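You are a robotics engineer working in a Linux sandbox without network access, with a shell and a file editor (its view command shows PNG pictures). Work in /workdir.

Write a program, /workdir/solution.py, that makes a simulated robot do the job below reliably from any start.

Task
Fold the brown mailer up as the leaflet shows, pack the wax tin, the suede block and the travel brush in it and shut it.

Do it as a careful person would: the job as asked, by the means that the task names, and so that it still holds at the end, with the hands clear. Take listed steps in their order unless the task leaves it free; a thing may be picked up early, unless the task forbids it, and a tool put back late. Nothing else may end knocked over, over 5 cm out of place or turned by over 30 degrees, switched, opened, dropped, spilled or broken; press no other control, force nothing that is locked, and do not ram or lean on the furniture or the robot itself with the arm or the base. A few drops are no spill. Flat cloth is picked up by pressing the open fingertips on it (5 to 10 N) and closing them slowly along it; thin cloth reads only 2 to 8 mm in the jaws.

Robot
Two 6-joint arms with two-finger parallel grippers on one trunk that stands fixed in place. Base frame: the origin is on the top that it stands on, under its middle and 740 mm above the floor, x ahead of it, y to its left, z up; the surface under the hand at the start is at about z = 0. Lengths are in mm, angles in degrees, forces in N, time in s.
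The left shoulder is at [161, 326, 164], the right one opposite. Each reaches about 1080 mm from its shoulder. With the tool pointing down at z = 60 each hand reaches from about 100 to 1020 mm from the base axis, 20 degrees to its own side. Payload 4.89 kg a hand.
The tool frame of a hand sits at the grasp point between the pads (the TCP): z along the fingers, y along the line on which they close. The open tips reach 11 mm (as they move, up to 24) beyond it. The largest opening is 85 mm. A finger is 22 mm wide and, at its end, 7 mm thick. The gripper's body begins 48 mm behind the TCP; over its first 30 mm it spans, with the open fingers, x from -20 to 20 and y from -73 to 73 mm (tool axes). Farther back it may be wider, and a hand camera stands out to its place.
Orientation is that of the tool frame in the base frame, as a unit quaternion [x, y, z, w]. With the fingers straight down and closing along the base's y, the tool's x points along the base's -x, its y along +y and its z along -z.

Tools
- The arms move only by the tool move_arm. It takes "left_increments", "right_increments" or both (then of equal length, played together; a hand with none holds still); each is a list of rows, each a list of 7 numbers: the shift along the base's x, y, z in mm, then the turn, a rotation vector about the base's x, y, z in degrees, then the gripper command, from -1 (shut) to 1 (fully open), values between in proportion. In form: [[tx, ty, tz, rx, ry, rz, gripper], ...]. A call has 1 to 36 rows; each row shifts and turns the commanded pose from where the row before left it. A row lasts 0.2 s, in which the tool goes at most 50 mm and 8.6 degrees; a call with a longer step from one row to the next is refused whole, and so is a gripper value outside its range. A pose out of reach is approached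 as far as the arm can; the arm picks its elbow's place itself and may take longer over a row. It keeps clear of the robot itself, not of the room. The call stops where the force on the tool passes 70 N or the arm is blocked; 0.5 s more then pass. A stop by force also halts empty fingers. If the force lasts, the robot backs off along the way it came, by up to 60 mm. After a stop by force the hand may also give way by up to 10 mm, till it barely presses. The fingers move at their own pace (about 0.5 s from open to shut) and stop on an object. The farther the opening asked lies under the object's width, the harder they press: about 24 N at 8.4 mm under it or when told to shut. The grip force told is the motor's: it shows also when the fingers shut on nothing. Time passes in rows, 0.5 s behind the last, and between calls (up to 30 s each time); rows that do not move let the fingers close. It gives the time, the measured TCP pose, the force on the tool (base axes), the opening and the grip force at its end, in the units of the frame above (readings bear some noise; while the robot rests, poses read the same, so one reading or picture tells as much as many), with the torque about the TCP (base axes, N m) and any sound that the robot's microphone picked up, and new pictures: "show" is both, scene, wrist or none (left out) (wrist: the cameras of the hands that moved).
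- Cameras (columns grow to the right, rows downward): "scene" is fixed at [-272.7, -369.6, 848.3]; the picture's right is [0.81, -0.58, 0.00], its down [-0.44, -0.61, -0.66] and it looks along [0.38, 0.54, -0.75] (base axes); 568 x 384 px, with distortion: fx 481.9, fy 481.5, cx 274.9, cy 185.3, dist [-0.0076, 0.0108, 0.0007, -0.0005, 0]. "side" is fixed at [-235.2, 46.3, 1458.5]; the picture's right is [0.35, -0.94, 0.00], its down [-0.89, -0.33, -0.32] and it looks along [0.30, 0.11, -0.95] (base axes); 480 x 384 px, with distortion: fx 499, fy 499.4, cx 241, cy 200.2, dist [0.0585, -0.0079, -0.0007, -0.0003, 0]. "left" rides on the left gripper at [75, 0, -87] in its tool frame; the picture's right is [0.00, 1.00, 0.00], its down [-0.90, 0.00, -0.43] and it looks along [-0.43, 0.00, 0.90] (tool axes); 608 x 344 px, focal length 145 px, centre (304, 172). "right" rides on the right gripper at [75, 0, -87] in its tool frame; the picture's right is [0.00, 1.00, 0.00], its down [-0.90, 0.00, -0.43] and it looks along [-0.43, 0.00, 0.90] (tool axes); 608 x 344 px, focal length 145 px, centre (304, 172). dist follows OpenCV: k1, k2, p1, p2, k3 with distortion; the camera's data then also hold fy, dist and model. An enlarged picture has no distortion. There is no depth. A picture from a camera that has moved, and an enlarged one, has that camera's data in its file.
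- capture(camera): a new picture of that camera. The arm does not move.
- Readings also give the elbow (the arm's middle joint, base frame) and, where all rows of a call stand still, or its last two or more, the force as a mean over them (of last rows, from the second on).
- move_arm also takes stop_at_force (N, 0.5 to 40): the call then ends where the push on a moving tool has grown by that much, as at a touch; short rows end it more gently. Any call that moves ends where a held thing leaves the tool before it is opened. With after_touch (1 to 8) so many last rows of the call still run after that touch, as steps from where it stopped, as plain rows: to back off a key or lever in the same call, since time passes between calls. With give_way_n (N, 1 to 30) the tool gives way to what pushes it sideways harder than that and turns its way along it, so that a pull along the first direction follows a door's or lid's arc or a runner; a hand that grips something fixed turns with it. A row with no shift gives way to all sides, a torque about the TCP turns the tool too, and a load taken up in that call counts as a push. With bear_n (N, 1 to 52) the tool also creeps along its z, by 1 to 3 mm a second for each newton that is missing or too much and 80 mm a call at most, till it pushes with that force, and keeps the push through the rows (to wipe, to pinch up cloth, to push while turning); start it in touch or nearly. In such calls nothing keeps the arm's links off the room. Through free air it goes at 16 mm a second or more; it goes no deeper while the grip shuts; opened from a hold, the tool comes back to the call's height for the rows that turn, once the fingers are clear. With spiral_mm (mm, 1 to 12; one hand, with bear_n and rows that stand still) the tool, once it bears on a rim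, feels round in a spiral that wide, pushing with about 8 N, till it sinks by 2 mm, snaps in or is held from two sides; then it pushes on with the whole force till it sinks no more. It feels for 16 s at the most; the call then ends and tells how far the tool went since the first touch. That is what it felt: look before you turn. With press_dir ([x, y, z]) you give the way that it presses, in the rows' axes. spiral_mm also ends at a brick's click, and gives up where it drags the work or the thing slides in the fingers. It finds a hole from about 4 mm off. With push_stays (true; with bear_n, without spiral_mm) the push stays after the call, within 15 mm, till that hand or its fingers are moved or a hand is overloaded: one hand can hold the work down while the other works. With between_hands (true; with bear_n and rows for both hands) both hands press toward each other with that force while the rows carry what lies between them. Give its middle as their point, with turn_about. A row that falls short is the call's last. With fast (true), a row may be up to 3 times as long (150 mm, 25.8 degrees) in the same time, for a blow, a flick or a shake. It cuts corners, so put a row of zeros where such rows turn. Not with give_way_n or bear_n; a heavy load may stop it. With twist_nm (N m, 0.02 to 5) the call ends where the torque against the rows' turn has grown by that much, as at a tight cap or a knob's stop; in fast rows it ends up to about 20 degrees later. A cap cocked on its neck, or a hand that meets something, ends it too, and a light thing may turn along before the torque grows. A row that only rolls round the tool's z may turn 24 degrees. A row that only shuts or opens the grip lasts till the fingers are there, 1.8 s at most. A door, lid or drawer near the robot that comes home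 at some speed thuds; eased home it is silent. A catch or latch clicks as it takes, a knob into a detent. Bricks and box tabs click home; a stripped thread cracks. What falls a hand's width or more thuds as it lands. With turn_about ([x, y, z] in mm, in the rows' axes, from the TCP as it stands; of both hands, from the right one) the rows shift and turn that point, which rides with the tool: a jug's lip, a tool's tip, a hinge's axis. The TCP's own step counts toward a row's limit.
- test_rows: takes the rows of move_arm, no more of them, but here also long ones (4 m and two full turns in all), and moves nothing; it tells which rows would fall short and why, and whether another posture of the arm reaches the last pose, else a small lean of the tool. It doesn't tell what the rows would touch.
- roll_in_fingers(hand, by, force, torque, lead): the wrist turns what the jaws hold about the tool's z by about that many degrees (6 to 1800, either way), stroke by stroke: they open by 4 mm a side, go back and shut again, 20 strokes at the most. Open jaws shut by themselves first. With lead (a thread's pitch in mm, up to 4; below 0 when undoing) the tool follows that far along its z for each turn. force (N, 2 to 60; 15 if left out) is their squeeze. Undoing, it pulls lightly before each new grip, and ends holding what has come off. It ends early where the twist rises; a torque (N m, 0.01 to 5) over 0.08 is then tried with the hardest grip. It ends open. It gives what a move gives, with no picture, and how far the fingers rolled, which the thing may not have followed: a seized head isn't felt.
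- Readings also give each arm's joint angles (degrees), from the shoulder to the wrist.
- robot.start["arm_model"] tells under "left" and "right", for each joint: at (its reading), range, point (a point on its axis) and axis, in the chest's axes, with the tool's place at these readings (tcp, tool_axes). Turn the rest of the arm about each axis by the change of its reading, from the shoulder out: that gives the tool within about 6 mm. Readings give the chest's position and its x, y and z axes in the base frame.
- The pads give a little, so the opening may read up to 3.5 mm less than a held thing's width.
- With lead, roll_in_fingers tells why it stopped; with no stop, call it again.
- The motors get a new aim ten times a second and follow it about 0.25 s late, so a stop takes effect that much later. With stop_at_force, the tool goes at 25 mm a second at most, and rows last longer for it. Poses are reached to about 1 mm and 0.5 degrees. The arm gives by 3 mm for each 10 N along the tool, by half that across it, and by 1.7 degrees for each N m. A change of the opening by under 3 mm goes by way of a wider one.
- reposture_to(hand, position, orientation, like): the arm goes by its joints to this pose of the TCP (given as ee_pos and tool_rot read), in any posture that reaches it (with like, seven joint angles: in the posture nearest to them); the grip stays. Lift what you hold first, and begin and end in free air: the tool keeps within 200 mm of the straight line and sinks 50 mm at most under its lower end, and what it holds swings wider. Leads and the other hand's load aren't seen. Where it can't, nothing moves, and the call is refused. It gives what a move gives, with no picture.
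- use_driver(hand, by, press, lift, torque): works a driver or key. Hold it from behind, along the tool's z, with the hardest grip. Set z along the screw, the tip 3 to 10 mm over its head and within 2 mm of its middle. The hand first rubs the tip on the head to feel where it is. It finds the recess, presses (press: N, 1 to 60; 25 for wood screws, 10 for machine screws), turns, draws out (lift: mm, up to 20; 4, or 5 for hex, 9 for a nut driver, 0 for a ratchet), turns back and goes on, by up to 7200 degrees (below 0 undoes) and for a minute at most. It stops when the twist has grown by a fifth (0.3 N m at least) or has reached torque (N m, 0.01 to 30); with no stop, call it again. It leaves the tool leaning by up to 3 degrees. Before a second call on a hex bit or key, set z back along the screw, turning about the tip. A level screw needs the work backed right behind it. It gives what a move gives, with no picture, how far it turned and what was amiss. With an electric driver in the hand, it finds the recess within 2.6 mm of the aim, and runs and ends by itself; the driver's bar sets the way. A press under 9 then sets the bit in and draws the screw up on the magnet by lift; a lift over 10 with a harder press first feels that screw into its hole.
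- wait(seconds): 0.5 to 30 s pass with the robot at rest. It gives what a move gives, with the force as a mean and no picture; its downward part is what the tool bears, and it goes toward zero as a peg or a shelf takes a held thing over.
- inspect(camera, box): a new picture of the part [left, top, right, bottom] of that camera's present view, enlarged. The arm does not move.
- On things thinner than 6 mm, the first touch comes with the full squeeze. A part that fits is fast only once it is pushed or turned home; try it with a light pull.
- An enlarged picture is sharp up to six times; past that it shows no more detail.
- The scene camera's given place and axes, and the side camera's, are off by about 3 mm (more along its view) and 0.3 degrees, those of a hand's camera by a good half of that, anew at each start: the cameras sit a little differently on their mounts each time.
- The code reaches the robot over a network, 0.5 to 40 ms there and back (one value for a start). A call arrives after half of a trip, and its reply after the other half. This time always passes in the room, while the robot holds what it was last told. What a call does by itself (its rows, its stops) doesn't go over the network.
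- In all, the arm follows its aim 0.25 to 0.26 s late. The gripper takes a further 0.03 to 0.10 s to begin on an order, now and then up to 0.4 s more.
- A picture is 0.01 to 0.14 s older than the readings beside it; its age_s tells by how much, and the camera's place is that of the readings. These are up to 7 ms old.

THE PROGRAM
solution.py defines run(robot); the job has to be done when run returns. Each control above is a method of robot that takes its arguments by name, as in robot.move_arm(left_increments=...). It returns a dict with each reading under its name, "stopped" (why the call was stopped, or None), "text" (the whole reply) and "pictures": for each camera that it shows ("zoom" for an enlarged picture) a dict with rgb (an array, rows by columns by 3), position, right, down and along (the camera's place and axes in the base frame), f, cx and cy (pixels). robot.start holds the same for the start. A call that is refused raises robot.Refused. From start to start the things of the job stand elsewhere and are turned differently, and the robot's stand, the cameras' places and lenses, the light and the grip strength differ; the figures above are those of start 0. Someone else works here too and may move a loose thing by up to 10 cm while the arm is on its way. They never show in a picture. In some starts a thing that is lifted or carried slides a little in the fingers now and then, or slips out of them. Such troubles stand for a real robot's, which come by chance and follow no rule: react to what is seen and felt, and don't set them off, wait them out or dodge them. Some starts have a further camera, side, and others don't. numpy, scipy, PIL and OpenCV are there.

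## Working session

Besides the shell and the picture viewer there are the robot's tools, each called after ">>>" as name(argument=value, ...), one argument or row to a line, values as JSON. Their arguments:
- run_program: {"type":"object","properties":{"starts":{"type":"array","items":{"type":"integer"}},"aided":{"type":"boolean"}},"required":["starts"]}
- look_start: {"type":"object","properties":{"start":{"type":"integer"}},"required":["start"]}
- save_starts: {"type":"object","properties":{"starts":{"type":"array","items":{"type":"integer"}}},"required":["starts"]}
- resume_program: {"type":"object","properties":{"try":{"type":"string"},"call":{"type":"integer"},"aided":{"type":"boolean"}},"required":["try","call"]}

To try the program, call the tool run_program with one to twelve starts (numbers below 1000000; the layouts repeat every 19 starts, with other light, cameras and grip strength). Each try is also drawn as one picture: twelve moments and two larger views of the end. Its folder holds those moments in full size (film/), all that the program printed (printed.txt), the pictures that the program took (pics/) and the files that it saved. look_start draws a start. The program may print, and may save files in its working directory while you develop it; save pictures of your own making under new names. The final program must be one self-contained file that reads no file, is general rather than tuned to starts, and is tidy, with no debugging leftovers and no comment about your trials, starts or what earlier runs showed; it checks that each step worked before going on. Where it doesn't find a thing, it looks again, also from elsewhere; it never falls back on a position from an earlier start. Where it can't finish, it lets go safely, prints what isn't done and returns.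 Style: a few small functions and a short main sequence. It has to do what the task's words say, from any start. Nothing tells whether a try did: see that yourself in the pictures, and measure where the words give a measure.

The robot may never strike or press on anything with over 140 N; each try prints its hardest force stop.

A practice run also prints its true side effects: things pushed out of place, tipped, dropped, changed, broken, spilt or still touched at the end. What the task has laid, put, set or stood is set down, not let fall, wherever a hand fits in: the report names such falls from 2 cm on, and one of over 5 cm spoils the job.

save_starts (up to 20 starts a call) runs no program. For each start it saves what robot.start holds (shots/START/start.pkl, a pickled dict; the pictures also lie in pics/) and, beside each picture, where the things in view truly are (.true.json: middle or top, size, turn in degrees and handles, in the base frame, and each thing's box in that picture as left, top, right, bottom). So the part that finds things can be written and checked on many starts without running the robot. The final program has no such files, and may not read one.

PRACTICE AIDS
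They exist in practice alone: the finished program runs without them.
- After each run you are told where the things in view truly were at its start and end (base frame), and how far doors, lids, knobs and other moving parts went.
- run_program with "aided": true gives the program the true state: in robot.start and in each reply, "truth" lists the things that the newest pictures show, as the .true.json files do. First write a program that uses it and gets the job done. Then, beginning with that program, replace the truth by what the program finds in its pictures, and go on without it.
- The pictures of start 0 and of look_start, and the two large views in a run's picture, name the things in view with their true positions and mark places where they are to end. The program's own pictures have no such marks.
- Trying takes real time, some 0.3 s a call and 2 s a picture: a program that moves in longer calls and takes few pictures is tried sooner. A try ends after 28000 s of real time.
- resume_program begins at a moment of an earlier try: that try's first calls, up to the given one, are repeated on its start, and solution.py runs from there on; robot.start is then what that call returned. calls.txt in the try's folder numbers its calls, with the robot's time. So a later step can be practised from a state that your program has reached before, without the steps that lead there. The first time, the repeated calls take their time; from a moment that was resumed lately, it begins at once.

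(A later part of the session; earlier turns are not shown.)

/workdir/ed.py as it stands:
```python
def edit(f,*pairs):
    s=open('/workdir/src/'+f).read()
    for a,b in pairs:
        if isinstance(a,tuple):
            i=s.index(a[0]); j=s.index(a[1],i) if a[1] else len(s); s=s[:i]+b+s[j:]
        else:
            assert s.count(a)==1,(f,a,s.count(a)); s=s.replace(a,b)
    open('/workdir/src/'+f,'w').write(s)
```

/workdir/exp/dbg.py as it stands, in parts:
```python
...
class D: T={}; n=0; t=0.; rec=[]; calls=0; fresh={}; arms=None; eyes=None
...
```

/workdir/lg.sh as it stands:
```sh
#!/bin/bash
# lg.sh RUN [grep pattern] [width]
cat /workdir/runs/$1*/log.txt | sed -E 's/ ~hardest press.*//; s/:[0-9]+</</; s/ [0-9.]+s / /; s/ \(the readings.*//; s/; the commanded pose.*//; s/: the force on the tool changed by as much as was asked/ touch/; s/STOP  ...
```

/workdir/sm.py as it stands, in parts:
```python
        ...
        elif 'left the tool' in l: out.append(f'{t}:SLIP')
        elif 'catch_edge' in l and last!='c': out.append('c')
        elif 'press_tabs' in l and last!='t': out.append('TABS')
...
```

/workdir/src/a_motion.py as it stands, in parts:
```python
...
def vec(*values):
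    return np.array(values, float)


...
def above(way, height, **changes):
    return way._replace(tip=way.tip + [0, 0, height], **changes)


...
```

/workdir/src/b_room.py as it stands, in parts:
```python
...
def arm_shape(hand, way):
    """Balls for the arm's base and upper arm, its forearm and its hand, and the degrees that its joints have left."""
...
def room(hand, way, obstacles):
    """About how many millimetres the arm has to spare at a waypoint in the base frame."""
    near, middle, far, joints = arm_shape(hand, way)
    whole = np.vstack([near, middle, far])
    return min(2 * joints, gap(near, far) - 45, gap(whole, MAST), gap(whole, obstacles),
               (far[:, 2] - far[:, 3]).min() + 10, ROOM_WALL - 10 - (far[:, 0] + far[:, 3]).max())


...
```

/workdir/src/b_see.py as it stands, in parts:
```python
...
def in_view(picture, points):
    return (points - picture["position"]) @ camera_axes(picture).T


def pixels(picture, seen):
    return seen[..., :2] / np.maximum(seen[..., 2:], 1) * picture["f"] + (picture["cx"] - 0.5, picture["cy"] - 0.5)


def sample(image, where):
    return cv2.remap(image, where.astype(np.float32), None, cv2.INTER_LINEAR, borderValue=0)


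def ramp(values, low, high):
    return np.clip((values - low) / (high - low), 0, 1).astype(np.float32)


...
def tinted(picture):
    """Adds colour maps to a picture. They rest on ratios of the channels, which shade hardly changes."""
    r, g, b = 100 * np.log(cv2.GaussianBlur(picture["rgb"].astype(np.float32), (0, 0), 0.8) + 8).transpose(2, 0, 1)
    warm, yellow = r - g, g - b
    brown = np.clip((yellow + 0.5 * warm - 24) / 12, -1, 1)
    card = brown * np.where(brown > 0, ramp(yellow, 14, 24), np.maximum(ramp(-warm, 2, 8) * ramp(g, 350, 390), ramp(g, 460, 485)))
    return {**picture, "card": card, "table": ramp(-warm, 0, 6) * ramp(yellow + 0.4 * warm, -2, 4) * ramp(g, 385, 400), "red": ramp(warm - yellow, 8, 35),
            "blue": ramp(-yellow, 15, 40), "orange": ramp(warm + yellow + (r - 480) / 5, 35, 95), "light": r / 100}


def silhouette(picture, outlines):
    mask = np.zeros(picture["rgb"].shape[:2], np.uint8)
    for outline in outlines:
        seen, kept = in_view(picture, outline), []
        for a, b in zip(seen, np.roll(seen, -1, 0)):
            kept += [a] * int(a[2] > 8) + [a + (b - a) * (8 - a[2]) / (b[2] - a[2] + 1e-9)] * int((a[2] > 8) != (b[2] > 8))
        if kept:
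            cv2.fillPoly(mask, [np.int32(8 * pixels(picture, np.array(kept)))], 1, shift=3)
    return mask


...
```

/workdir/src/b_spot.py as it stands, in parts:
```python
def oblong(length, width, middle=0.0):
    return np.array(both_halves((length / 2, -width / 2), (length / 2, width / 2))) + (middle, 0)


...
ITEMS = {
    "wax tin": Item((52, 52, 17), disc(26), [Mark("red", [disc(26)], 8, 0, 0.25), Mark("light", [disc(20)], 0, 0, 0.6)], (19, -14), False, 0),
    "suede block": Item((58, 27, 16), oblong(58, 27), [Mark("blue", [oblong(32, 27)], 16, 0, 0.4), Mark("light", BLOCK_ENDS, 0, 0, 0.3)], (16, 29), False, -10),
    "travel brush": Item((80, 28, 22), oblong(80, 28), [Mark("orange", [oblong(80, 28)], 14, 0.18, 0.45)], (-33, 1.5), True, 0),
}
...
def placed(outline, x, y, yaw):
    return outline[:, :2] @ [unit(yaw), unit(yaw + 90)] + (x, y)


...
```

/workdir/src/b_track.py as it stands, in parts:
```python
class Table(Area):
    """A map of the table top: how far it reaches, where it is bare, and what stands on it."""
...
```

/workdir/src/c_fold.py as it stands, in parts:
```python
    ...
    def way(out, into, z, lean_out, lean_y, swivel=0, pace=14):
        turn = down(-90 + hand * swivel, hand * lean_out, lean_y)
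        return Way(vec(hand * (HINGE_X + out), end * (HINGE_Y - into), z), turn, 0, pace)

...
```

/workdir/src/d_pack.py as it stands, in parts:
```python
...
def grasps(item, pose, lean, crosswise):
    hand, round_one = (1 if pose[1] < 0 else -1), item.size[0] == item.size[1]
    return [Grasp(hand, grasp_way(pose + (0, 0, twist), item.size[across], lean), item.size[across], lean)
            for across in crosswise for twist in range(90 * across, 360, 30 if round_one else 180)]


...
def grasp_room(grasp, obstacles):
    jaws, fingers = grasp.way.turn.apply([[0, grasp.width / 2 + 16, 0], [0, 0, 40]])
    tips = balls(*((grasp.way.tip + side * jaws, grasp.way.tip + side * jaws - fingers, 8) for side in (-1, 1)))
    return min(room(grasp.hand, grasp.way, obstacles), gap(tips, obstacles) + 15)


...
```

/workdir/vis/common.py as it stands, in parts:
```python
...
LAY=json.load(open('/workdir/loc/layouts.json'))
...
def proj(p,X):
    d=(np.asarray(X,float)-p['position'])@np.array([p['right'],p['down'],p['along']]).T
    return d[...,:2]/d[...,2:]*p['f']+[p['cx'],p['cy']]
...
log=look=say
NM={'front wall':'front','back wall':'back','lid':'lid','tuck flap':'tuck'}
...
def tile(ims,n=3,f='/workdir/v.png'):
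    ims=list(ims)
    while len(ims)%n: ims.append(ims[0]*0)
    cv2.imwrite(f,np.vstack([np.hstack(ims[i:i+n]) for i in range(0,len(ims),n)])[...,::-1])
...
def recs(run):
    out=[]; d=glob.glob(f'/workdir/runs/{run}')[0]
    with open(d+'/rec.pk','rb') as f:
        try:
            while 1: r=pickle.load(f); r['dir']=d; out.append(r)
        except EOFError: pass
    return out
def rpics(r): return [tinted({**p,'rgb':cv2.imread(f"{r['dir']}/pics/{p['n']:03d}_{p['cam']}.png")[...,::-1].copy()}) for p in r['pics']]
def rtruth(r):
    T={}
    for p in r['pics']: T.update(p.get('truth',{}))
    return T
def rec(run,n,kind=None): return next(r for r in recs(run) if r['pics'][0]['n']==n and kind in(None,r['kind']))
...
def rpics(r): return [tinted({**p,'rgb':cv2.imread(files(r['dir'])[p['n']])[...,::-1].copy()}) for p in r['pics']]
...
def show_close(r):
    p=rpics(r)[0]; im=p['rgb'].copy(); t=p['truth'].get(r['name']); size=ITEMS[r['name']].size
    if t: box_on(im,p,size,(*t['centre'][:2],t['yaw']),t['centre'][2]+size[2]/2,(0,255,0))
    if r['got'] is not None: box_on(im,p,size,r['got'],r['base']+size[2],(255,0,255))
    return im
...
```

```bash
cd /workdir/vis; cat > tr.py <<'E'
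from common import *
# tr.py glob tmin keys...
for d in sorted(glob.glob('/workdir/runs/'+sys.argv[1])):
    o=[];last=None
    for r in recs(d.split('/')[-1]):
        if r['kind']!='follow' or r['t']<float(sys.argv[2]): continue
        P={NM[n[13:]]:t['now'] for n,t in rtruth(r).items() if 'now' in t}; v='/'.join(f"{P[k]:.0f}" if k in P else '-' for k in sys.argv[3:])
        if v!=last: o.append(f"{r['t']:.0f}:{v}")
        last=v
    print(d.split('start')[-1],' '.join(o))
E
python3 tr.py '035*' 400 'right rim' 'left rim'; cd ..; ./lg.sh 035_start12 'fold_wing|grip_side|SEE fold<close' 150 | head -34 | sed 's/<fold_wing//; s/<fold //'
```

```text
0 432:86/86 530:85/84 553:84/84 580:81/84 599:79/84
11 401:-/1 421:86/87 446:-/87 468:86/87 491:86/- 512:86/87 543:-/87 568:86/87 606:86/85 629:84/85 647:83/85
12 416:86/- 446:86/87 479:-/87 508:86/87 573:86/85 596:84/85 623:81/85 650:79/85 669:78/85
15 407:87/-0 417:-/1 434:-/3 455:87/91 485:-/91 507:87/91 550:87/- 579:87/91 617:-/91 641:87/91 678:87/89 701:84/89
36 416:88/87 452:88/86 480:87/85 507:87/83 531:85/83 558:84/82 584:82/82
7 400:84/87 529:84/83 552:83/83 571:82/83
8 406:1/-0 428:-/-0 457:1/- 490:77/-0 500:86/- 510:-/1 539:86/87 641:86/85 664:84/85
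9 404:85/86
553   c291 fold_wingR[165 30 150]
555   c292 grip_side L[-83 -31 101] o36.3
558   c293 grip_side L[-84 -12 38] o6.6
560   c294 fold_wingR[118 127 96]
564   c295 fold_winglF[-4 -1 0] R[40 68 107] rF[6 0 2] o61.5
567   c296 fold_wingR[55 62 108] o5.8
570   c297 fold_wingR[150 54 161] o50.2
573   c298 fold_wingL[-161 82 215] R[160 80 216]
573 SEE fold<close_box p299 [242 -13 -86] 449/526 err[ 0.5 -1.   0.2] back=86 lid=-12(-13) tuck=39(38) Rwg=94(92)
577   c301 fold_wingL[-165 32 149]
579   c302 grip_side R[82 -30 100] o36.3
581   c303 grip_side R[84 -13 38] o6.9
583   c304 fold_wingL[-119 121 94] e[-0.8 1.2 -2.7]
587   c305 fold_wingL[-38 68 105] o60.1 rF[2 -2 0]
590   c306 fold_wingL[-56 63 107] o2.0
593   c307 fold_wingL[-150 56 159] o50.2
596   c308 fold_wingL[-160 80 214] R[160 80 214]
596 SEE fold<close_box p309 [241 -14 -86] 371/467 err[ 0.2 -1.  -0.2] back=85 lid=7(-1) tuck=28(33) Lwg=17(17)
600 SEE fold<close_box p314 [241 -14 -86] 435/490 err[ 0.4 -0.9 -0.2] back=87 lid=5(-1) tuck=29(33) Lwg=19(17)
604   c316 fold_wingL[-165 31 148]
606   c317 grip_side R[85 -30 100] o36.1
609   c318 grip_side R[84 -13 40] o6.6
610   c319 fold_wingL[-117 121 95]
614   c320 fold_wingL[-39 68 106] o60.0
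618   c321 fold_wingL[-56 63 107] o1.1
620   c322 fold_wingL[-150 57 158] o50.5
623   c323 fold_wingL[-160 81 213] R[160 81 216]
623 SEE fold<close_box p324 [240 -15 -86] 367/469 err[ 0.4 -0.8  0.1] back=85 lid=9(-1) tuck=28(33) Lwg=19(17)
628 SEE fold<close_box p329 [240 -15 -86] 415/489 err[ 0.9 -1.2  0.3] back=88 lid=4(-1) tuck=30(33) Lwg=19(17)
632   c331 fold_wingL[-165 31 148]
633   c332 grip_side R[82 -29 101] o36.0
636   c333 grip_side R[85 -15 38] o6.4
638   c334 fold_wingL[-119 120 95] e[-0.7 2.4 -1.6]
642   c335 fold_wingL[-40 68 105] lF[-4 0 1] o61.2 rF[5 0 1]
```

```bash
cd /workdir/vis; python3 tr.py '035*36' 440 back lid 'left wing' 'right wing'; python3 tr.py '035*[07]' 500 back lid 'left wing' 'right wing'; ../lg.sh 035_start36 'fold_wing|SEE fold<close' 130 | head -26 | sed 's/<fold_wing//; s/<fold //' | grep -v '\[16[0-9] 3\|\[-*1[45][0-9] 5'; cat > v4.py <<'E'
from common import *
ims=[]
for a in sys.argv[1:]:
    run,n,i=a.split(':'); r=rec(run.replace('_','_start'),int(n),'follow'); p=rpics(r)[int(i)]; s=r['seen']; c=proj(p,(s['x']+20,s['y'],80)).astype(int)
    ims.append(cv2.resize(cv2.getRectSubPix(p['rgb'],(130,130),(float(c[0]),float(c[1]))),None,fx=3,fy=3,interpolation=cv2.INTER_CUBIC))
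tile(ims,min(3,len(ims)))
E
python3 v4.py 035_12:309:0 035_12:309:1 035_12:299:0
```

```text
36 452:-/-2/0/11 480:-/-0/0/14 507:-/-10/0/93 531:-/0/16/93 584:-/0/19/93
0 502:82/-36/0/- 507:-/-36/0/0 530:-/-11/0/93 553:-/0/13/92 580:-/-9/94/93 599:90/41/94/93 620:90/41/94/92 649:-/-/94/92 654:-/91/94/92 689:-/-/94/92 693:-/91/94/92 713:-/-/94/92 717:-/91/94/92
7 505:-/-36/0/0 529:-/-9/0/93 552:-/-8/93/92 571:-/38/92/92 577:90/38/92/92 621:-/-/92/92 625:-/91/92/92 660:-/-/92/92 665:-/91/92/92 685:-/-/92/92 690:-/91/92/92
433   c231 fold_wingR[167 29 150]
435   c232 grip_side L[-85 -31 100] o36.0
437   c233 grip_side L[-83 -12 39] o6.8
439   c234 fold_wingR[119 123 95]
443   c235 fold_wingR[40 65 106] o60.1
446   c236 fold_wingR[56 61 108] o1.2
452   c238 fold_wingL[-158 82 214] e[1.9 2.4 -1.3] R[160 80 215]
452 SEE fold<close_box p239 [246 -5 -87] 580/655 err[-0.8 -0.3  0.3] back=69 lid=34(-2) tuck=17(31) Rwg=27(11)
456 SEE fold<close_box p244 [245 -5 -88] 536/590 err[-0.8 -1.5  0.1] back=67 lid=37(-2) tuck=17(31) Rwg=27(11)
460   c246 fold_wingR[166 29 150]
462   c247 grip_side L[-83 -30 100] o36.2
465   c248 grip_side L[-84 -13 39] o6.2
467   c249 fold_wingR[118 138 92]
471   c250 fold_wingR[39 66 105] o60.0
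474   c251 fold_wingR[56 60 108] o2.2
480   c253 fold_wingL[-160 81 213] R[159 81 215]
480 SEE fold<close_box p254 [243 -4 -87] 570/654 err[-1.2 -2.5  0.3] back=70 lid=34(-0) tuck=19(31) Rwg=42(14)
484 SEE fold<close_box p259 [244 -4 -88] 540/591 err[-0.8 -1.8 -0. ] back=72 lid=31(-0) tuck=20(31) Rwg=25(14)
490   c262 grip_side L[-83 -31 100] o36.6
493   c263 grip_side L[-84 -12 38] o6.4
495   c264 fold_wingR[118 136 93]
499   c265 fold_winglF[-7 0 1] R[40 66 107] rF[8 1 4] o61.7
502   c266 fold_winglF[3 2 0] R[55 60 108] rF[-3 -2 2] o6.3
```

View /workdir/v.png

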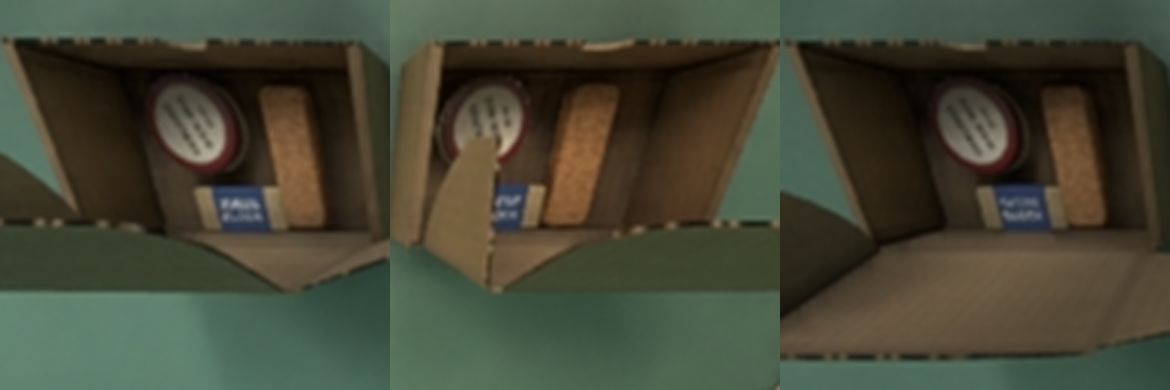

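```bash
cd /workdir; ./lg.sh 035_start8 'catch_edge|press<|bear<' 150 | sed 's/<lift_flap//; s/catch_edge//; s/ lF\[[^]]*\]//' | awk '{$1="";$2=""; printf "%s |", $0; if (NR%4==3) print ""}' | head -14 | cut -c1-220; echo; ./lg.sh 035_start15 'catch_edge|press<|bear<|lift_flap' 150 | head -20; ./lg.sh 035_start36 'roll_side|hold_floor' 150 | tail -9
```

```text
  press<grab_flap L[27 126 7] |  press<grab_flap L[26 127 2] e[-0.4 -0.5 8.2] |  bear<press L[26 127 2] e[-0.4 -0.5 13. ] |
  bear<press L[26 127 2] e[-0.5 -0.4 14.7] |  R[30 277 5] |  R[30 278 0] e[0.1 0.6 3.2] rF[0 -4 12] |  R[30 273 1] e[0.2 4.8 4.4] rF[0 6 13] |
  R[30 245 44] |  R[30 280 4] |  R[30 278 0] e[-0.1 0.3 3.5] rF[1 2 10] |  R[30 273 0] e[-0.4 5.5 4. ] rF[1 18 8] |
  R[29 242 44] |  R[29 277 4] |  R[30 277 0] rF[0 -5 8] |  R[30 272 1] e[0.2 3.4 4.5] rF[1 6 16] |
  R[31 242 44] |  R[29 276 2] |  R[30 278 0] e[0.3 0.3 4.2] rF[-4 -4 11] |  R[32 271 2] e[1.7 3.7 6. ] rF[0 7 12] |
  R[31 242 45] |  R[31 278 5] |  R[31 278 0] e[1.3 0.9 4.7] rF[2 -2 14] |  R[31 274 0] e[1. 7.5 5. ] rF[0 17 11] |
  R[30 244 44] |  press<grab_flap L[24 129 10] e[-2.8 1.8 2.1] |  press<grab_flap L[29 127 2] e[2.2 -0.4 8.4] |  bear<press L[29 127 2] e[2.2 -0.4 11.9] |
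  R[32 278 3] |  R[30 277 0] e[0.3 -0.5 3. ] rF[1 0 5] |  R[30 273 0] e[-0.1 4.7 3.4] rF[1 15 3] |  R[29 243 46] |
  R[31 278 5] |  R[29 278 0] e[-1.2 0.3 3.6] rF[1 -3 11] |  R[29 273 0] e[-1.4 5.5 4.1] rF[-1 13 9] |  R[29 241 44] |
  R[28 277 2] |  R[30 277 0] e[-0.4 -0.4 3. ] rF[-1 -3 6] |  R[30 271 2] e[0. 2. 4.8] rF[-2 5 12] |  R[31 240 45] |
  R[30 277 5] |  R[31 278 0] e[0.6 0.3 4.1] rF[2 -1 10] |  R[30 272 1] e[0. 4.9 5.9] rF[0 8 15] |  R[31 243 44] |
  R[30 276 4] |  R[30 278 0] e[0.1 0.8 4.7] rF[-2 -7 15] |  R[31 273 1] e[0.9 6. 6.2] rF[-2 7 17] |  R[30 245 44] |
  press<grab_flap L[27 128 6] |  press<grab_flap L[27 126 2] e[0.6 -1.1 8.3] |  bear<press L[27 126 2] e[0.6 -1. 12.9] |  R[31 278 4] |
  R[30 278 0] e[-0.4 0.9 3. ] rF[1 -2 8] |  R[29 274 0] e[-1. 5.1 3.3] rF[0 7 9] |  R[28 244 44] |  R[28 278 3] |

78   c37 press<grab_flap L[-10 19 9]
79   c38 press<grab_flap L[-13 16 2] e[-1.7 -1.8 8.3] lF[6 1 21]
80   c39 bear<press L[-13 15 2] e[-1.7 -1.9 11.8] lF[6 3 29]
81   c40 lift_flap<grab_flap lF[7 2 29] R[-29 -126 45]
81 SEE lift_flap<grab_flap p41 [101 -137 89] 166/166 err[ 0.   1.  -0.2] front=-0(0)
82   c43 catch_edge<lift_flap lF[6 2 28] R[-30 -126 3]
84   c44 catch_edge<lift_flap lF[2 0 5] R[-30 -126 0] STOP row 3 (right hand): the force on the tool passed its limit at 70 N
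84 FAILED catch_edge<lift_flap stopped in row 3 (right hand): the force on the tool passed its limit at 70 N
114   c58 press<grab_flap L[-10 17 8]
115   c59 press<grab_flap L[-13 18 2] e[-1.5 0.6 8.4] lF[5 1 21]
116   c60 bear<press L[-13 18 2] e[-1.6 0.5 12. ] lF[9 3 32]
117   c61 lift_flap<grab_flap lF[8 3 31] R[-31 -127 47]
117 SEE lift_flap<grab_flap p62 [102 -137 89] 167/167 err[ 0.2  1.2 -0.2] front=-1(0)
118   c64 catch_edge<lift_flap lF[7 2 31] R[-29 -127 5]
120   c65 catch_edge<lift_flap lF[7 4 31] R[-30 -126 0] rF[-1 0 9]
121   c66 catch_edge<lift_flap lF[6 3 31] R[-30 -122 0] e[-0.4 -5.5 2.8] rF[0 -15 4]
124   c67 catch_edge<lift_flap lF[6 5 30] R[-31 -94 52] e[-1.1 -3.7 2.8] rF[-6 -9 11]
125   c68 lift_flap<grab_flap lF[6 4 30] R[-31 -126 44]
125 SEE lift_flap<grab_flap p69 [101 -138 89] 160/160 err[-0.   0.9 -0.4] front=23(24)
181   c100 press<grab_flap L[19 139 6]
311   c170 hold_floor<roll_side R[61 0 84]
312   c171 press<hold_floor R[42 0 8]
313   c172 press<hold_floor R[42 0 4] e[-0.1 -0.2 7.8] rF[2 -4 23]
314   c173 roll_side<fold_side L[-226 27 9] e[1.6 -0.7 3. ] rF[2 -5 24]
320   c174 roll_side<fold_side L[-82 28 28] e[1.6 -0.7 4.2] lF[1 -5 5] o6.6 rF[3 -1 23]
321   c175 roll_side<fold_side L[-82 29 17] e[1.6 0.5 5.8] lF[-4 -1 12] o6.6 rF[3 -1 22]
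322   c176 push_till_click<roll_side L[-82 29 14] e[1.4 0.2 8.4] lF[-4 -2 22] o6.8 rF[3 0 23] ~heard: click
323   c177 roll_side<fold_side L[-81 30 20] e[48.5 29.8 -110.2] o20.4 rF[-1 1 3] STOP row 3 (right hand): the force on the tool passed its limit at 70
323 FAILED roll_side<fold_side stopped in row 3 (right hand): the force on the tool passed its limit at 70 N
```

```bash
cd /workdir; for s in 034_start36 035_start36 035_start9 035_start0 035_start11; do ./lg.sh $s 'fold_front_wall|SEE fold<fold_tray.*Lfe=-' 150 | tail -6 | sed 's/<fold_front_wall//; s/fold_front_wall<fold//' | grep -v 'c[0-9]* lift_flap'; done; ./lg.sh 035_start9 'sweep_ear|SEE fold_ears|SEE fold<fold_tray.*Lfe=9' 150 | sed -n '8,20p'
```

```text
140 SEE lift_flap p84 [243 -15 -88] 191/191 err[0.2 0.2 0.2] front=23(24)
148   c86  lF[-1 1 36] R[66 -20 23] rF[0 -4 6]
154   c87  lF[-2 0 35] R[67 -95 91]
155   c88  L[-48 15 85]
155 SEE fold<fold_tray p89 [240 -13 -88] 339/347 err[-0.6 -0.9 -0.3] front=90(89) tuck=13(38) Lfe=-16(-16) Rfe=-16(-16)
140 SEE lift_flap p79 [244 -17 -87] 206/209 err[ 0.5 -0.3 -0.2] front=25(26)
149   c81  lF[0 3 37] R[65 -18 22] rF[-1 -4 4]
154   c82  lF[-2 3 36] R[65 -94 90]
155   c83  L[-46 15 84]
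155 SEE fold<fold_tray p84 [241 -14 -87] 354/361 err[-0.7 -0.7 -0.1] front=92(90) Lfe=-22(-20) Rfe=-21(-20)
194 SEE lift_flap p106 [250 -23 -86] 197/206 err[ 0.2 -0.2  0.1] front=23(24)
203   c108  lF[0 5 33] R[64 -20 18] e[-1.7 -0.8 -2.5] rF[0 -4 5]
209   c109  lF[0 5 33] R[65 -96 87] e[-1.4 -1.1 -3.2]
210   c110  L[-42 15 85]
210 SEE fold<fold_tray p111 [247 -20 -86] 343/353 err[-0.6 -0.5 -0.4] front=94(92) Lfe=-32(-31) Rfe=-31(-31)
187 SEE lift_flap p104 [246 -19 -88] 209/211 err[ 0.  -0.3  0.2] front=25(26)
196   c106  lF[-1 2 34] R[66 -19 20] rF[-1 -5 4]
201   c107  lF[-1 2 34] R[66 -94 90]
202   c108  L[-47 15 82] e[-2. 0.5 -2.6]
202 SEE fold<fold_tray p109 [243 -16 -88] 344/351 err[-1.1 -1.4 -0.1] front=93(91) Lfe=-25(-24) Rfe=-25(-24)
234 SEE lift_flap p134 [242 -15 -90] 220/239 err[-0.9 -0.2 -0.3] front=47(48) Lbe=-48(-12)
242   c136  lF[-3 -5 36] R[65 -19 22] rF[0 -3 6]
248   c137  lF[-3 -4 35] R[65 -96 90]
249   c138  L[-45 15 84]
249 SEE fold<fold_tray p139 [240 -14 -90] 312/352 err[-0.6 -1.5 -0.5] front=89(90) Lfe=-16(-17) Lbe=-48(-12) Rfe=-13(-17)
242   c123 sweep_ear<fold_ears lF[-6 -1 26] R[116 13 85]
242 SEE fold_ears<fold p124 [252 -13 -85] 185/187 err[-0.2  0.3 -0. ] back=72(70)
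254   c132 sweep_ear<fold_ears L[-113 -85 8] e[2.1 -2.1 -1.9] lF[-3 -6 2] rF[3 3 22]
262   c133 sweep_ear<fold_ears L[-113 -10 87] e[0.3 2.8 1.7] rF[6 0 23]
262 SEE fold_ears<fold p134 [287 -31 -118] 219/234 err[ 2.5 -0.1 -0.4] front=102(90) Lfe=90(-70) Rfe=90(76)
264   c136 hold_floor<sweep_ear L[-88 -109 87] e[-1. 2.3 2.3] R[36 -17 85]
266   c137 hold_floor<sweep_ear R[60 -1 85]
274   c140 sweep_ear<fold_ears L[-119 85 14] e[-2.3 3. 1.9] rF[2 -1 25]
281   c141 sweep_ear<fold_ears L[-60 27 18] rF[2 0 26]
283   c142 sweep_ear<fold_ears L[-112 11 86] rF[1 -3 26]
283 SEE fold_ears<fold p143 [287 -30 -118] 183/191 err[ 1.6 -0.7 -0.3] front=102(90) back=69(70) Lfe=90(-70) Rfe=90(76)
292 SEE fold<fold_tray p150 [288 -30 -117] 136/145 err[ 1.1  0.1 -0.1] front=102(90) Lfe=90(-70) Lbe=90(91) Rfe=90(76)
312 SEE fold<fold_tray p155 [289 -30 -117] 229/234 err[-0.3  0.1 -0.2] front=91(91) back=82(83) lid=-35(-36) Lfe=90(-70) Rfe=90(76)
```

```bash
cd /workdir; ./lg.sh 035_start12 '' 170 | awk '$1>=20 && $1<=82' | grep -v 'overview\|stand_by\|let_go' | sed 's/<handle//'; echo; ./lg.sh 035_start0 '' 170 | awk '$1>=396 && $1<=480' | grep -v 'overview\|stand_by\|let_go\|SEE' | sed 's/<handle//'
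```

```text
34 SEE look_down<set_down p14 [183 43 268] 213/302 err[ 1.2 -0.7 -0.2]
34 LOOK set_down p14 suede block [344.6 557.8  78.5] sc[0.99, 1.01] err[ 3.6 17.8 77.5] z90
39   c17 set_down L[-486 137 40] e[-1.7 -1.9 42.1] o58.1 STOP row 12 (left hand) touch
40 FAILED set_down something is in the way of the suede block
59 LOOK relocate<pick p26 suede block None sc[0.0, 0.0]
66 SEARCH relocate<pick p32 suede block [330. 505. 170.] sc[0.55] err[ -1. -10.  -1.] z8
73 LOOK relocate<pick p35 travel brush [ 187.5 -145.    48.5] sc[0.84, 0.87] err[ 0.5  0.  -0.5] z13
81 SEE look_down<set_down p39 [182 42 268] 119/226 err[ 1.5 -1.8  0.2]
81 LOOK set_down p39 travel brush [ 338.6 -302.4   88.5] sc[0.63, 0.78] err[-1.4 -1.4 -1.5] z94

400   c220 set_down R[239 58 130] e[219.7 72. 46.8] o42.4 STOP row 7 (right hand): the held thing left the tool
409 SEARCH set_down p227 wax tin [ 355. -275.    0.] sc[0.41] err[-1.  4.  0.] z9
420 LOOK relocate<pick p231 wax tin [ 359.  -278.5    0. ] sc[0.94, 0.86] err[3.  0.5 0. ] z9
432 LOOK set_down p235 wax tin [236.1 -38.4   0. ] sc[1.07, 1.04] err[-1.9 -0.4  0. ] z90
438   c238 set_down R[19 -14 6] e[0.2 0.1 10.3] o52.0 STOP row 19 (right hand) touch
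440 LOOK relocate<set_down p240 wax tin [241.6 -37.4   0. ] sc[0.66, 0.65] err[ 2.6 -0.4  0. ] z11
446 LOOK relocate<pick p244 suede block [339.  277.9 135.5] sc[1.03, 1.25] err[ 0.  -0.1 -0.5] z8
455 LOOK set_down p248 suede block [263.8 -33.6  97. ] sc[0.92, 1.11] err[-17.2  -0.6   4. ] z86 tilt10
458   c251 set_down L[16 46 74] e[0.3 0.4 76.1] o58.1 STOP row 4 (left hand) touch
458 FAILED set_down something is in the way of the suede block
470 LOOK relocate<pick p259 suede block None sc[0.0, 0.0]
477 SEARCH relocate<pick p265 suede block [270. -35.  30.] sc[0.3] err[-23.   1. -63.] z10
```

```bash
cd /workdir; ./lg.sh 035_start9 '' 230 | awk '$1>=430 && $1<=458' | sed 's/<handle//' ; grep -h 'arm was blocked' runs/035_start9/log.txt | cut -c90-400;  ./lg.sh 035_start9 'SEARCH' 170
```

```text
430   c232 set_down R[16 -14 5] e[-3.1 -0.4 9.3] o52.3 STOP row 19 (right hand) touch
432 SEE look_down<set_down p234 [294 -25 -119] 312/372 err[-0.7 -0.8 -0.3]
432 LOOK relocate<set_down p234 wax tin [279.1 -35.3   0. ] sc[1.07, 1.02] err[ 2.1 -0.3  0. ] z11
442   c237 pick L[-235 -286 82] e[0.8 -1.1 15.5] STOP row 23 (left hand): the arm was blocked (arm near the robot's body)
442 FAILED pick stopped in row 23 (left hand): the arm was blocked (arm near the robot's body)
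446   c241 pick L[-237 -283 72] e[-1.7 1.5 5.5] ~left hand out of reach, approached as far as the arm can: row 6 (row 6: the arm would meet the robot's body; short by 4.0 mm and 0.0 degrees)
446 FAILED pick out of reach
451   c245 pick L[-232 -287 71] e[3.4 -3. 4.6] ~left hand out of reach, approached as far as the arm can: row 6 (row 6: the arm would meet the robot's body; short by 5.0 mm and 0.0 degrees)
451 FAILED pick out of reach
455 LOOK relocate<pick p250 suede block [160. 330. 167.] sc[1.06, 1.22] err[ 0. -5.  1.] z8
457   c251 pick L[-236 -284 71] e[4. 3.6 26.5] ~left hand out of reach, approached as far as the arm can: row 1 (row 1: the arm would meet the robot's body; short by 23.0 mm and 3.0 degrees)
457 FAILED pick out of reach
458   c252 let_go L[-236 -284 71] e[0.3 0.1 70.8] ~left hand out of reach, approached as far as the arm can: row 1 (row 1: the arm would meet the robot's body; short by 5.0 mm and 0.0 degrees)
 hand): the arm was blocked (arm near the robot's body); the commanded pose is now the measured one
the robot's body); the commanded pose is now the measured one
7 SEARCH survey<run p6 wax tin [ 170. -170.    0.] sc[0.58] err[-1.  4.  0.] z11
7 SEARCH survey<run p6 suede block [160. 325. 170.] sc[0.52] err[  0. -10.   4.] z8
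7 SEARCH survey<run p6 travel brush [ 175. -285.   60.] sc[0.55] err[ 3.  8. -3.] z11
```

```bash
cd /workdir/vis; cat > v5.py <<'E'
from common import *
ims=[]
for a in sys.argv[1:]:
    run,n=a.split(':'); r=rec(run.replace('_','_start'),int(n),'close'); im=show_close(r); ims.append(cv2.resize(im[90:290,154:454],None,fx=2,fy=2,interpolation=cv2.INTER_CUBIC)); print(r['near'],r['base'],r['got'],r['pics'][0]['truth'].get(r['name']))
tile(ims,2)
E
python3 v5.py 035_12:14 035_0:248 | cut -c1-260; cd ..; ./lg.sh 035_start0 '' 140 | awk '$1>=446 && $1<=468' | grep -v 'SEE\|LOOK\|FAILED';  ./lg.sh 035_start12 '' 140 | awk '$1>=18 && $1<=52' | grep -v 'SEE\|LOOK\|FAILED'
```

```text
[341.1 540.3  87.4] 80.0 [344.6 557.8  78.5] {'name': 'suede block', 'centre': [341.0, 540.0, 90.0], 'size': [58.0, 27.0, 16.0], 'yaw': 1.0, 'tilt': 1, 'foot_top_z': [81.0, 98.0]}
[280.8 -32.6  87.8] 81.5 [263.8 -33.6  97. ] {'name': 'suede block', 'centre': [281.0, -33.0, 86.0], 'size': [58.0, 27.0, 16.0], 'yaw': -87.0, 'tilt': 10, 'foot_top_z': [76.0, 96.0]}
458   c251 set_down<handle L[16 46 74] e[0.3 0.4 76.1] o58.1 STOP row 4 (left hand) touch
462   c253 let_go<handle L[16 44 14] e[-0.1 -1.8 13.5] o58.1 STOP row 17 (left hand) touch
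39   c17 set_down<handle L[-486 137 40] e[-1.7 -1.9 42.1] o58.1 STOP row 12 (left hand) touch
42   c19 let_go<handle L[-486 139 40] e[-1.1 0.8 40. ] o58.1 STOP row 12 (left hand) touch
```

View /workdir/v.png

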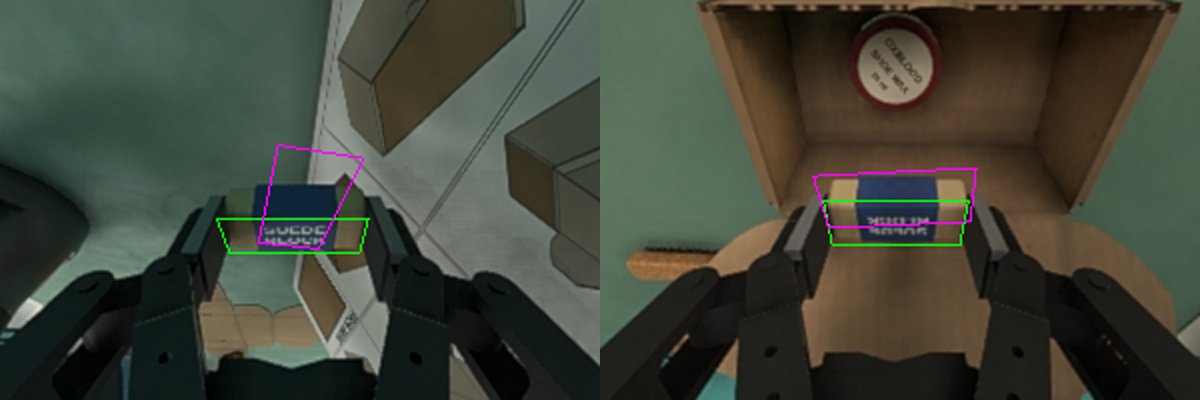

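```bash
cd /workdir/vis; cat > st.py <<'E'
from common import *
for d in sorted(glob.glob('/workdir/runs/03[3-9]*')):
    o=[]
    for r in recs(d.split('/')[-1]):
        if r['kind']=='close' and r['base']>50:
            p=r['pics'][0]; t=p['truth'].get(r['name'])
            if not t: continue
            e=np.array(t['centre'])-r['near']; x=np.array(p['right']); x=np.array([x[1],-x[0]]); 
            if np.linalg.norm(e[:2])>3.5 or abs(e[2])>8 or (r['got'] is not None and np.linalg.norm(r['got'][:2]-t['centre'][:2])>5): o.append(f"{r['name'].split()[1]} true{e[:2]@x:.0f},{e[:2]@p['right'][:2]:.0f},{e[2]:.0f} tilt{t['tilt']}"+(f" est{(r['got']-r['near'])[:2]@x:.0f}" if r['got'] is not None else ''))
    print(d.split('/')[-1],o)
E
python3 st.py; cat > tb.py <<'E'
from common import *
ims=[]
for d in sorted(glob.glob('/workdir/runs/03[45]*')):
    k=int(d.split('start')[-1])%19
    if '034' in d and k in(7,8,17): continue
    r=recs(d.split('/')[-1])[0]; T=Table(rpics(r),r['seen']); im=np.uint8(np.dstack([T.tall*200,T.bare*150,T.top*110])); L=LAY[str(k)]
    l=L['leaf'] or {2:(455,335,-79),13:(465,385,-86),17:(470,350,-90)}.get(k)
    if l: cv2.polylines(im,[np.int32((placed(oblong(420,193),*l)-T.xy[0,0])/5)],True,(255,255,255))
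    im=np.ascontiguousarray(np.rot90(im)[:,::-1]); cv2.putText(im,str(k),(3,185),0,.6,(255,255,0)); ims.append(im)
tile(ims,4)
E
python3 tb.py
```

```text
033_start14 ['block true5,0,2 tilt0 est0', 'tin true5,0,1 tilt0 est-1', 'block true6,-0,2 tilt0 est-10']
033_start3 ['brush true0,1,12 tilt1 est-3', 'block true2,-0,2 tilt0 est-11', 'brush true3,-1,10 tilt1 est-14']
033_start7 ['tin true4,-0,3 tilt0 est-1', 'block true7,-0,-1 tilt0 est-23', 'brush true5,-0,4 tilt0 est-1']
033_start8 []
034_start14 ['block true5,-0,1 tilt0']
034_start17 ['tin true4,0,-2 tilt2 est-5']
034_start3 ['block true1,-0,5 tilt0 est-12', 'brush true-2,-0,11 tilt0 est-3']
034_start36 ['tin true4,-0,-2 tilt0 est1', 'block true4,0,1 tilt180 est1', 'brush true2,-0,8 tilt1 est-3']
034_start7 ['brush true-3,-1,4 tilt0 est-8']
034_start8 ['block true-0,0,4 tilt0 est-12']
035_start0 ['brush true6,0,9 tilt0 est2', 'block true0,-0,-2 tilt10 est-17', 'brush true0,-0,9 tilt0 est-1']
035_start11 ['tin true5,1,0 tilt0 est1', 'brush true1,0,8 tilt0 est-1']
035_start12 ['block true0,-0,3 tilt1 est-17', 'brush true0,-0,11 tilt0 est-1', 'tin true3,0,-1 tilt0 est-4', 'brush true2,-0,10 tilt0 est-1']
035_start15 ['tin true3,0,2 tilt0 est-4', 'tin true3,1,-1 tilt0 est-4', 'block true1,-0,-2 tilt1 est-6', 'brush true2,0,9 tilt1 est-0']
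035_start36 ['brush true-0,0,8 tilt0 est-4']
035_start7 ['block true6,0,-4 tilt3 est5', 'brush true-2,0,5 tilt0 est-12', 'brush true1,0,9 tilt0 est-2']
035_start8 ['tin true3,0,1 tilt0 est-6', 'brush true1,-0,11 tilt0 est-3']
035_start9 ['brush true0,-0,4 tilt1 est-10', 'tin true4,0,5 tilt0 est3']
```

View /workdir/v.png

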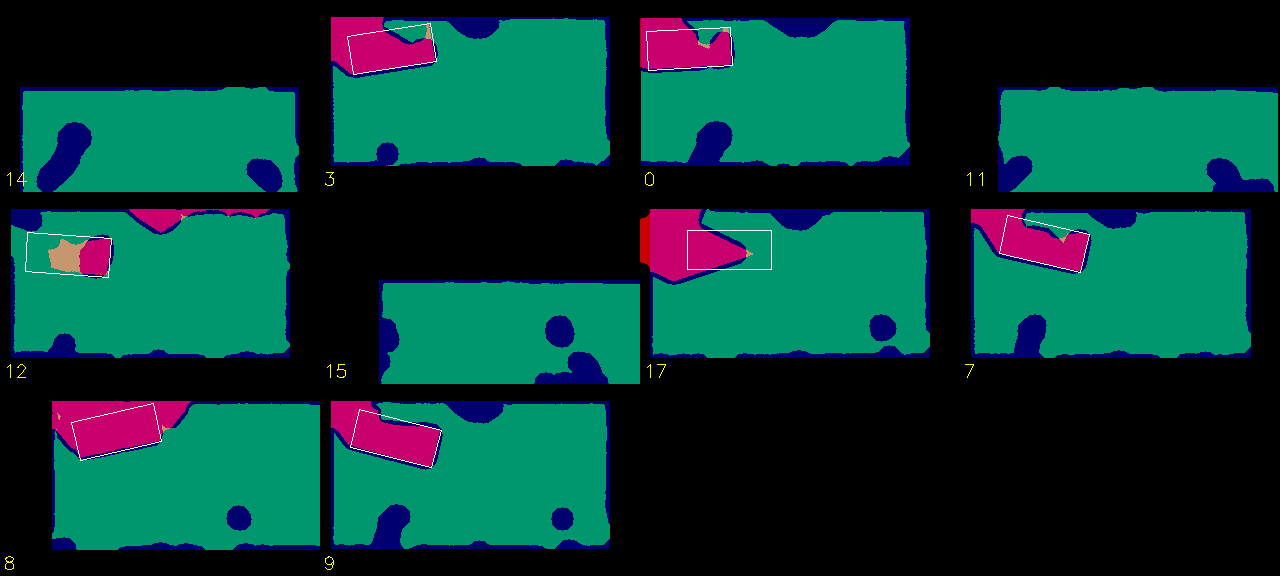

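```bash
cd /workdir/vis; cat > v6.py <<'E'
from common import *
ims=[]
for run in('035_start12',):
    r=recs(run)[0]
    for p in rpics(r)[::2]: ims+=[p['rgb'],np.uint8(np.dstack([p['table']*255]*3))]
tile(ims,2)
for d in sorted(glob.glob('/workdir/runs/03[45]*')):
    k=int(d.split('start')[-1])%19; L=LAY[str(k)]
    if not L['leaf']: continue
    r=recs(d.split('/')[-1])[0]; o=''
    for p in rpics(r)[::2]:
        R,G,B=100*np.log(cv2.GaussianBlur(p['rgb'].astype(np.float32),(0,0),.8)+8).transpose(2,0,1)
        face=np.array([(*placed(np.array([[u,-96+z*.45]]),*L['leaf'])[0],z) for u in range(-200,201,10) for z in range(5,120,10)])
        tab=np.array([(x,y,0) for x in range(300,620,20) for y in range(-200,120,20)]+[(x,y,0) for x in range(180,320,20) for y in range(300,660,20)])
        for nm,X in(('leaf',face),('tab',tab)):
            w=pixels(p,in_view(p,X))[None]; v=np.array([sample(c,w)[0] for c in(G-R,G-B,G)]); v=v[:,v[2]>385]
            o+=f" {nm} g-r{np.percentile(v[0],[15,50,85]).round().astype(int)}"
        o+=' |'
    print(d.split('/')[-1][2:],o)
E
python3 v6.py
```

```text
4_start3  leaf g-r[-20  -8  -6] tab g-r[-21  17  20] | leaf g-r[-13  -8  -6] tab g-r[-22  17  20] |
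4_start7  leaf g-r[-19  -4  -1] tab g-r[-6 20 24] | leaf g-r[-17  -3   0] tab g-r[-5 21 24] |
4_start8  leaf g-r[1 3 7] tab g-r[ 2 27 37] | leaf g-r[-16   2   5] tab g-r[ 2 27 38] |
5_start0  leaf g-r[-20  -3  -1] tab g-r[-3 21 23] | leaf g-r[-17  -4  -2] tab g-r[19 22 24] |
5_start12  leaf g-r[-14   3   6] tab g-r[ 1 28 31] | leaf g-r[-8  4  5] tab g-r[-10  28  30] |
5_start7  leaf g-r[-18  -4  -1] tab g-r[-6 20 24] | leaf g-r[-17  -3   0] tab g-r[-5 21 24] |
5_start8  leaf g-r[0 3 7] tab g-r[ 2 27 37] | leaf g-r[-17   2   5] tab g-r[ 2 27 39] |
5_start9  leaf g-r[-20  -4   0] tab g-r[-4 20 23] | leaf g-r[-17  -3   0] tab g-r[-3 21 23] |
```

View /workdir/v.png

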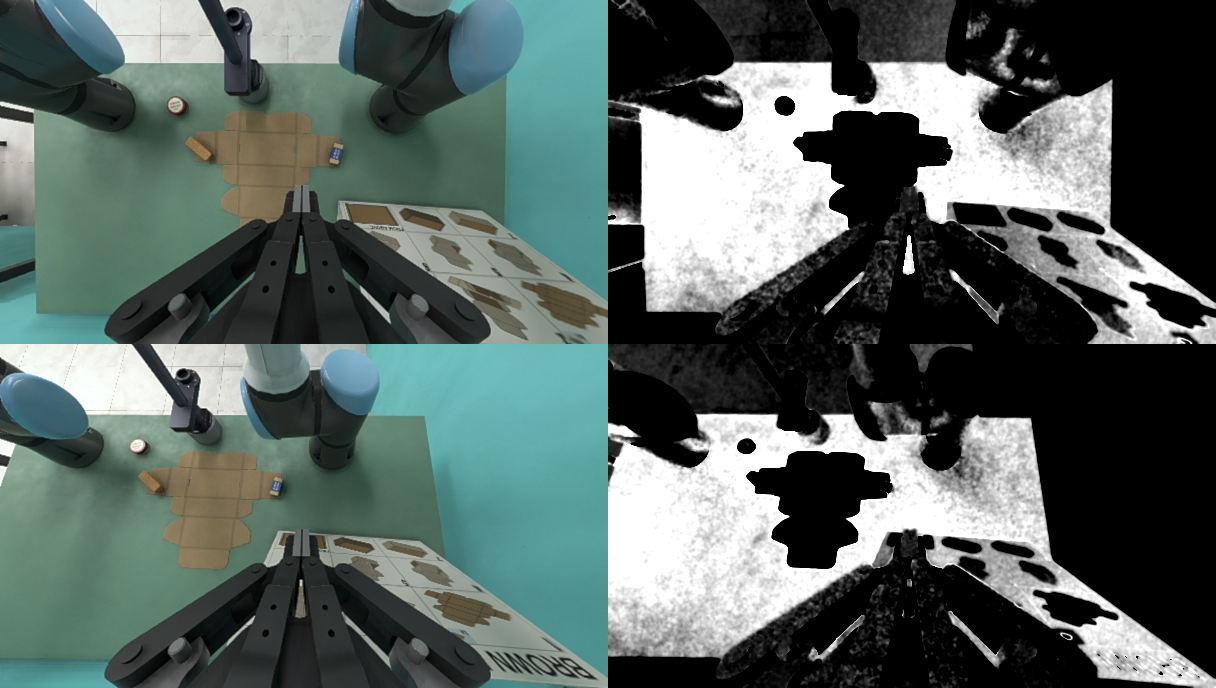

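```bash
cd /workdir; cat > /tmp/e.py <<'E'
from ed import edit
edit('b_see.py',(('    return {**picture, "card": card','def silhouette'),'''    green = -warm * ramp(yellow + 0.4 * warm, -2, 4) * ramp(g, 385, 400)
    return {**picture, "card": card, "table": ramp(green / np.median(np.append(green[green > 6], 20)), 0.3, 0.5), "red": ramp(warm - yellow, 8, 35),
            "blue": ramp(-yellow, 15, 40), "orange": ramp(warm + yellow + (r - 480) / 5, 35, 95), "light": r / 100}


'''))
E
python3 /tmp/e.py; cd vis; python3 tb.py; cat > g9.py <<'E'
from common import *
ob=np.array([(2000,0,0,1.)])
for lean in(0,-20,20,-32,32,-42,42,-50,50):
  for g in grasps(ITEMS['suede block'],vec(160,335,-14),lean,{False,True}):
    near,mid,far,j=arm_shape(g.hand,g.way); D=np.linalg.norm(near[:,None,:3]-far[None,:,:3],axis=2)-near[:,3:]-far[:,3]; a,b=np.unravel_index(D.argmin(),D.shape); r=grasp_room(g,ob)
    if r>-5: print(lean,g.width,'cam',g.way.turn.apply([1,0,0]).round(2),'wrist',(g.way.tip-g.way.turn.apply([0,0,266])).round(),'room',round(r),'self',round(D.min()-45),near[a].round(),far[b].round(),'j',round(2*j),'up',[round(room(g.hand,above(g.way,z),ob)) for z in(50,100,190)])
E
python3 g9.py; grep -n "^2[34][0-9] \|^25[01] " ../runs/035_start9/calls.txt | sed -n '7,9p' | cut -c1-200
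```

```text
-32 27 cam [ 0.8 -0.2 -0.5] wrist [297. 301. 233.] room 17 self 17 [ 67. 312. 163.  60.] [219. 320. 104.  41.] j 20 up [2, 0, 20]
-42 58 cam [-0.2 -0.7 -0.7] wrist [117. 162. 207.] room 7 self 7 [ 60. 420.  77.  62.] [ 92. 290.  76.  20.] j 46 up [-2, -7, 31]
-42 27 cam [ 0.7 -0.2 -0.7] wrist [333. 292. 207.] room 13 self 39 [ 62. 312. 163.  60.] [234. 317.  94.  41.] j 13 up [13, 13, 13]
42 58 cam [0.2 0.7 0.7] wrist [117. 162. 207.] room 7 self 7 [ 60. 420.  77.  62.] [ 92. 290.  76.  20.] j 46 up [-2, -7, 31]
-50 58 cam [-0.2 -0.6 -0.8] wrist [111. 137. 181.] room 13 self 15 [ 60. 420.  77.  62.] [ 90. 281.  68.  20.] j 69 up [11, 3, 34]
-50 27 cam [ 0.6 -0.2 -0.8] wrist [358. 286. 181.] room 8 self 56 [ 60. 312. 163.  60.] [245. 314.  83.  41.] j 8 up [8, 8, 8]
50 58 cam [0.2 0.6 0.8] wrist [111. 137. 181.] room 15 self 15 [ 60. 420.  77.  62.] [ 90. 281.  68.  20.] j 72 up [11, 3, 34]
50 27 cam [-0.6  0.2  0.8] wrist [358. 286. 181.] room 13 self 13 [ 60. 337. 163.  60.] [201. 325. 151.  24.] j 133 up [18, 29, 56]
236:236 436.0 s move_arm
237:237 441.5 s move_arm
238:238 442.7 s move_arm
```

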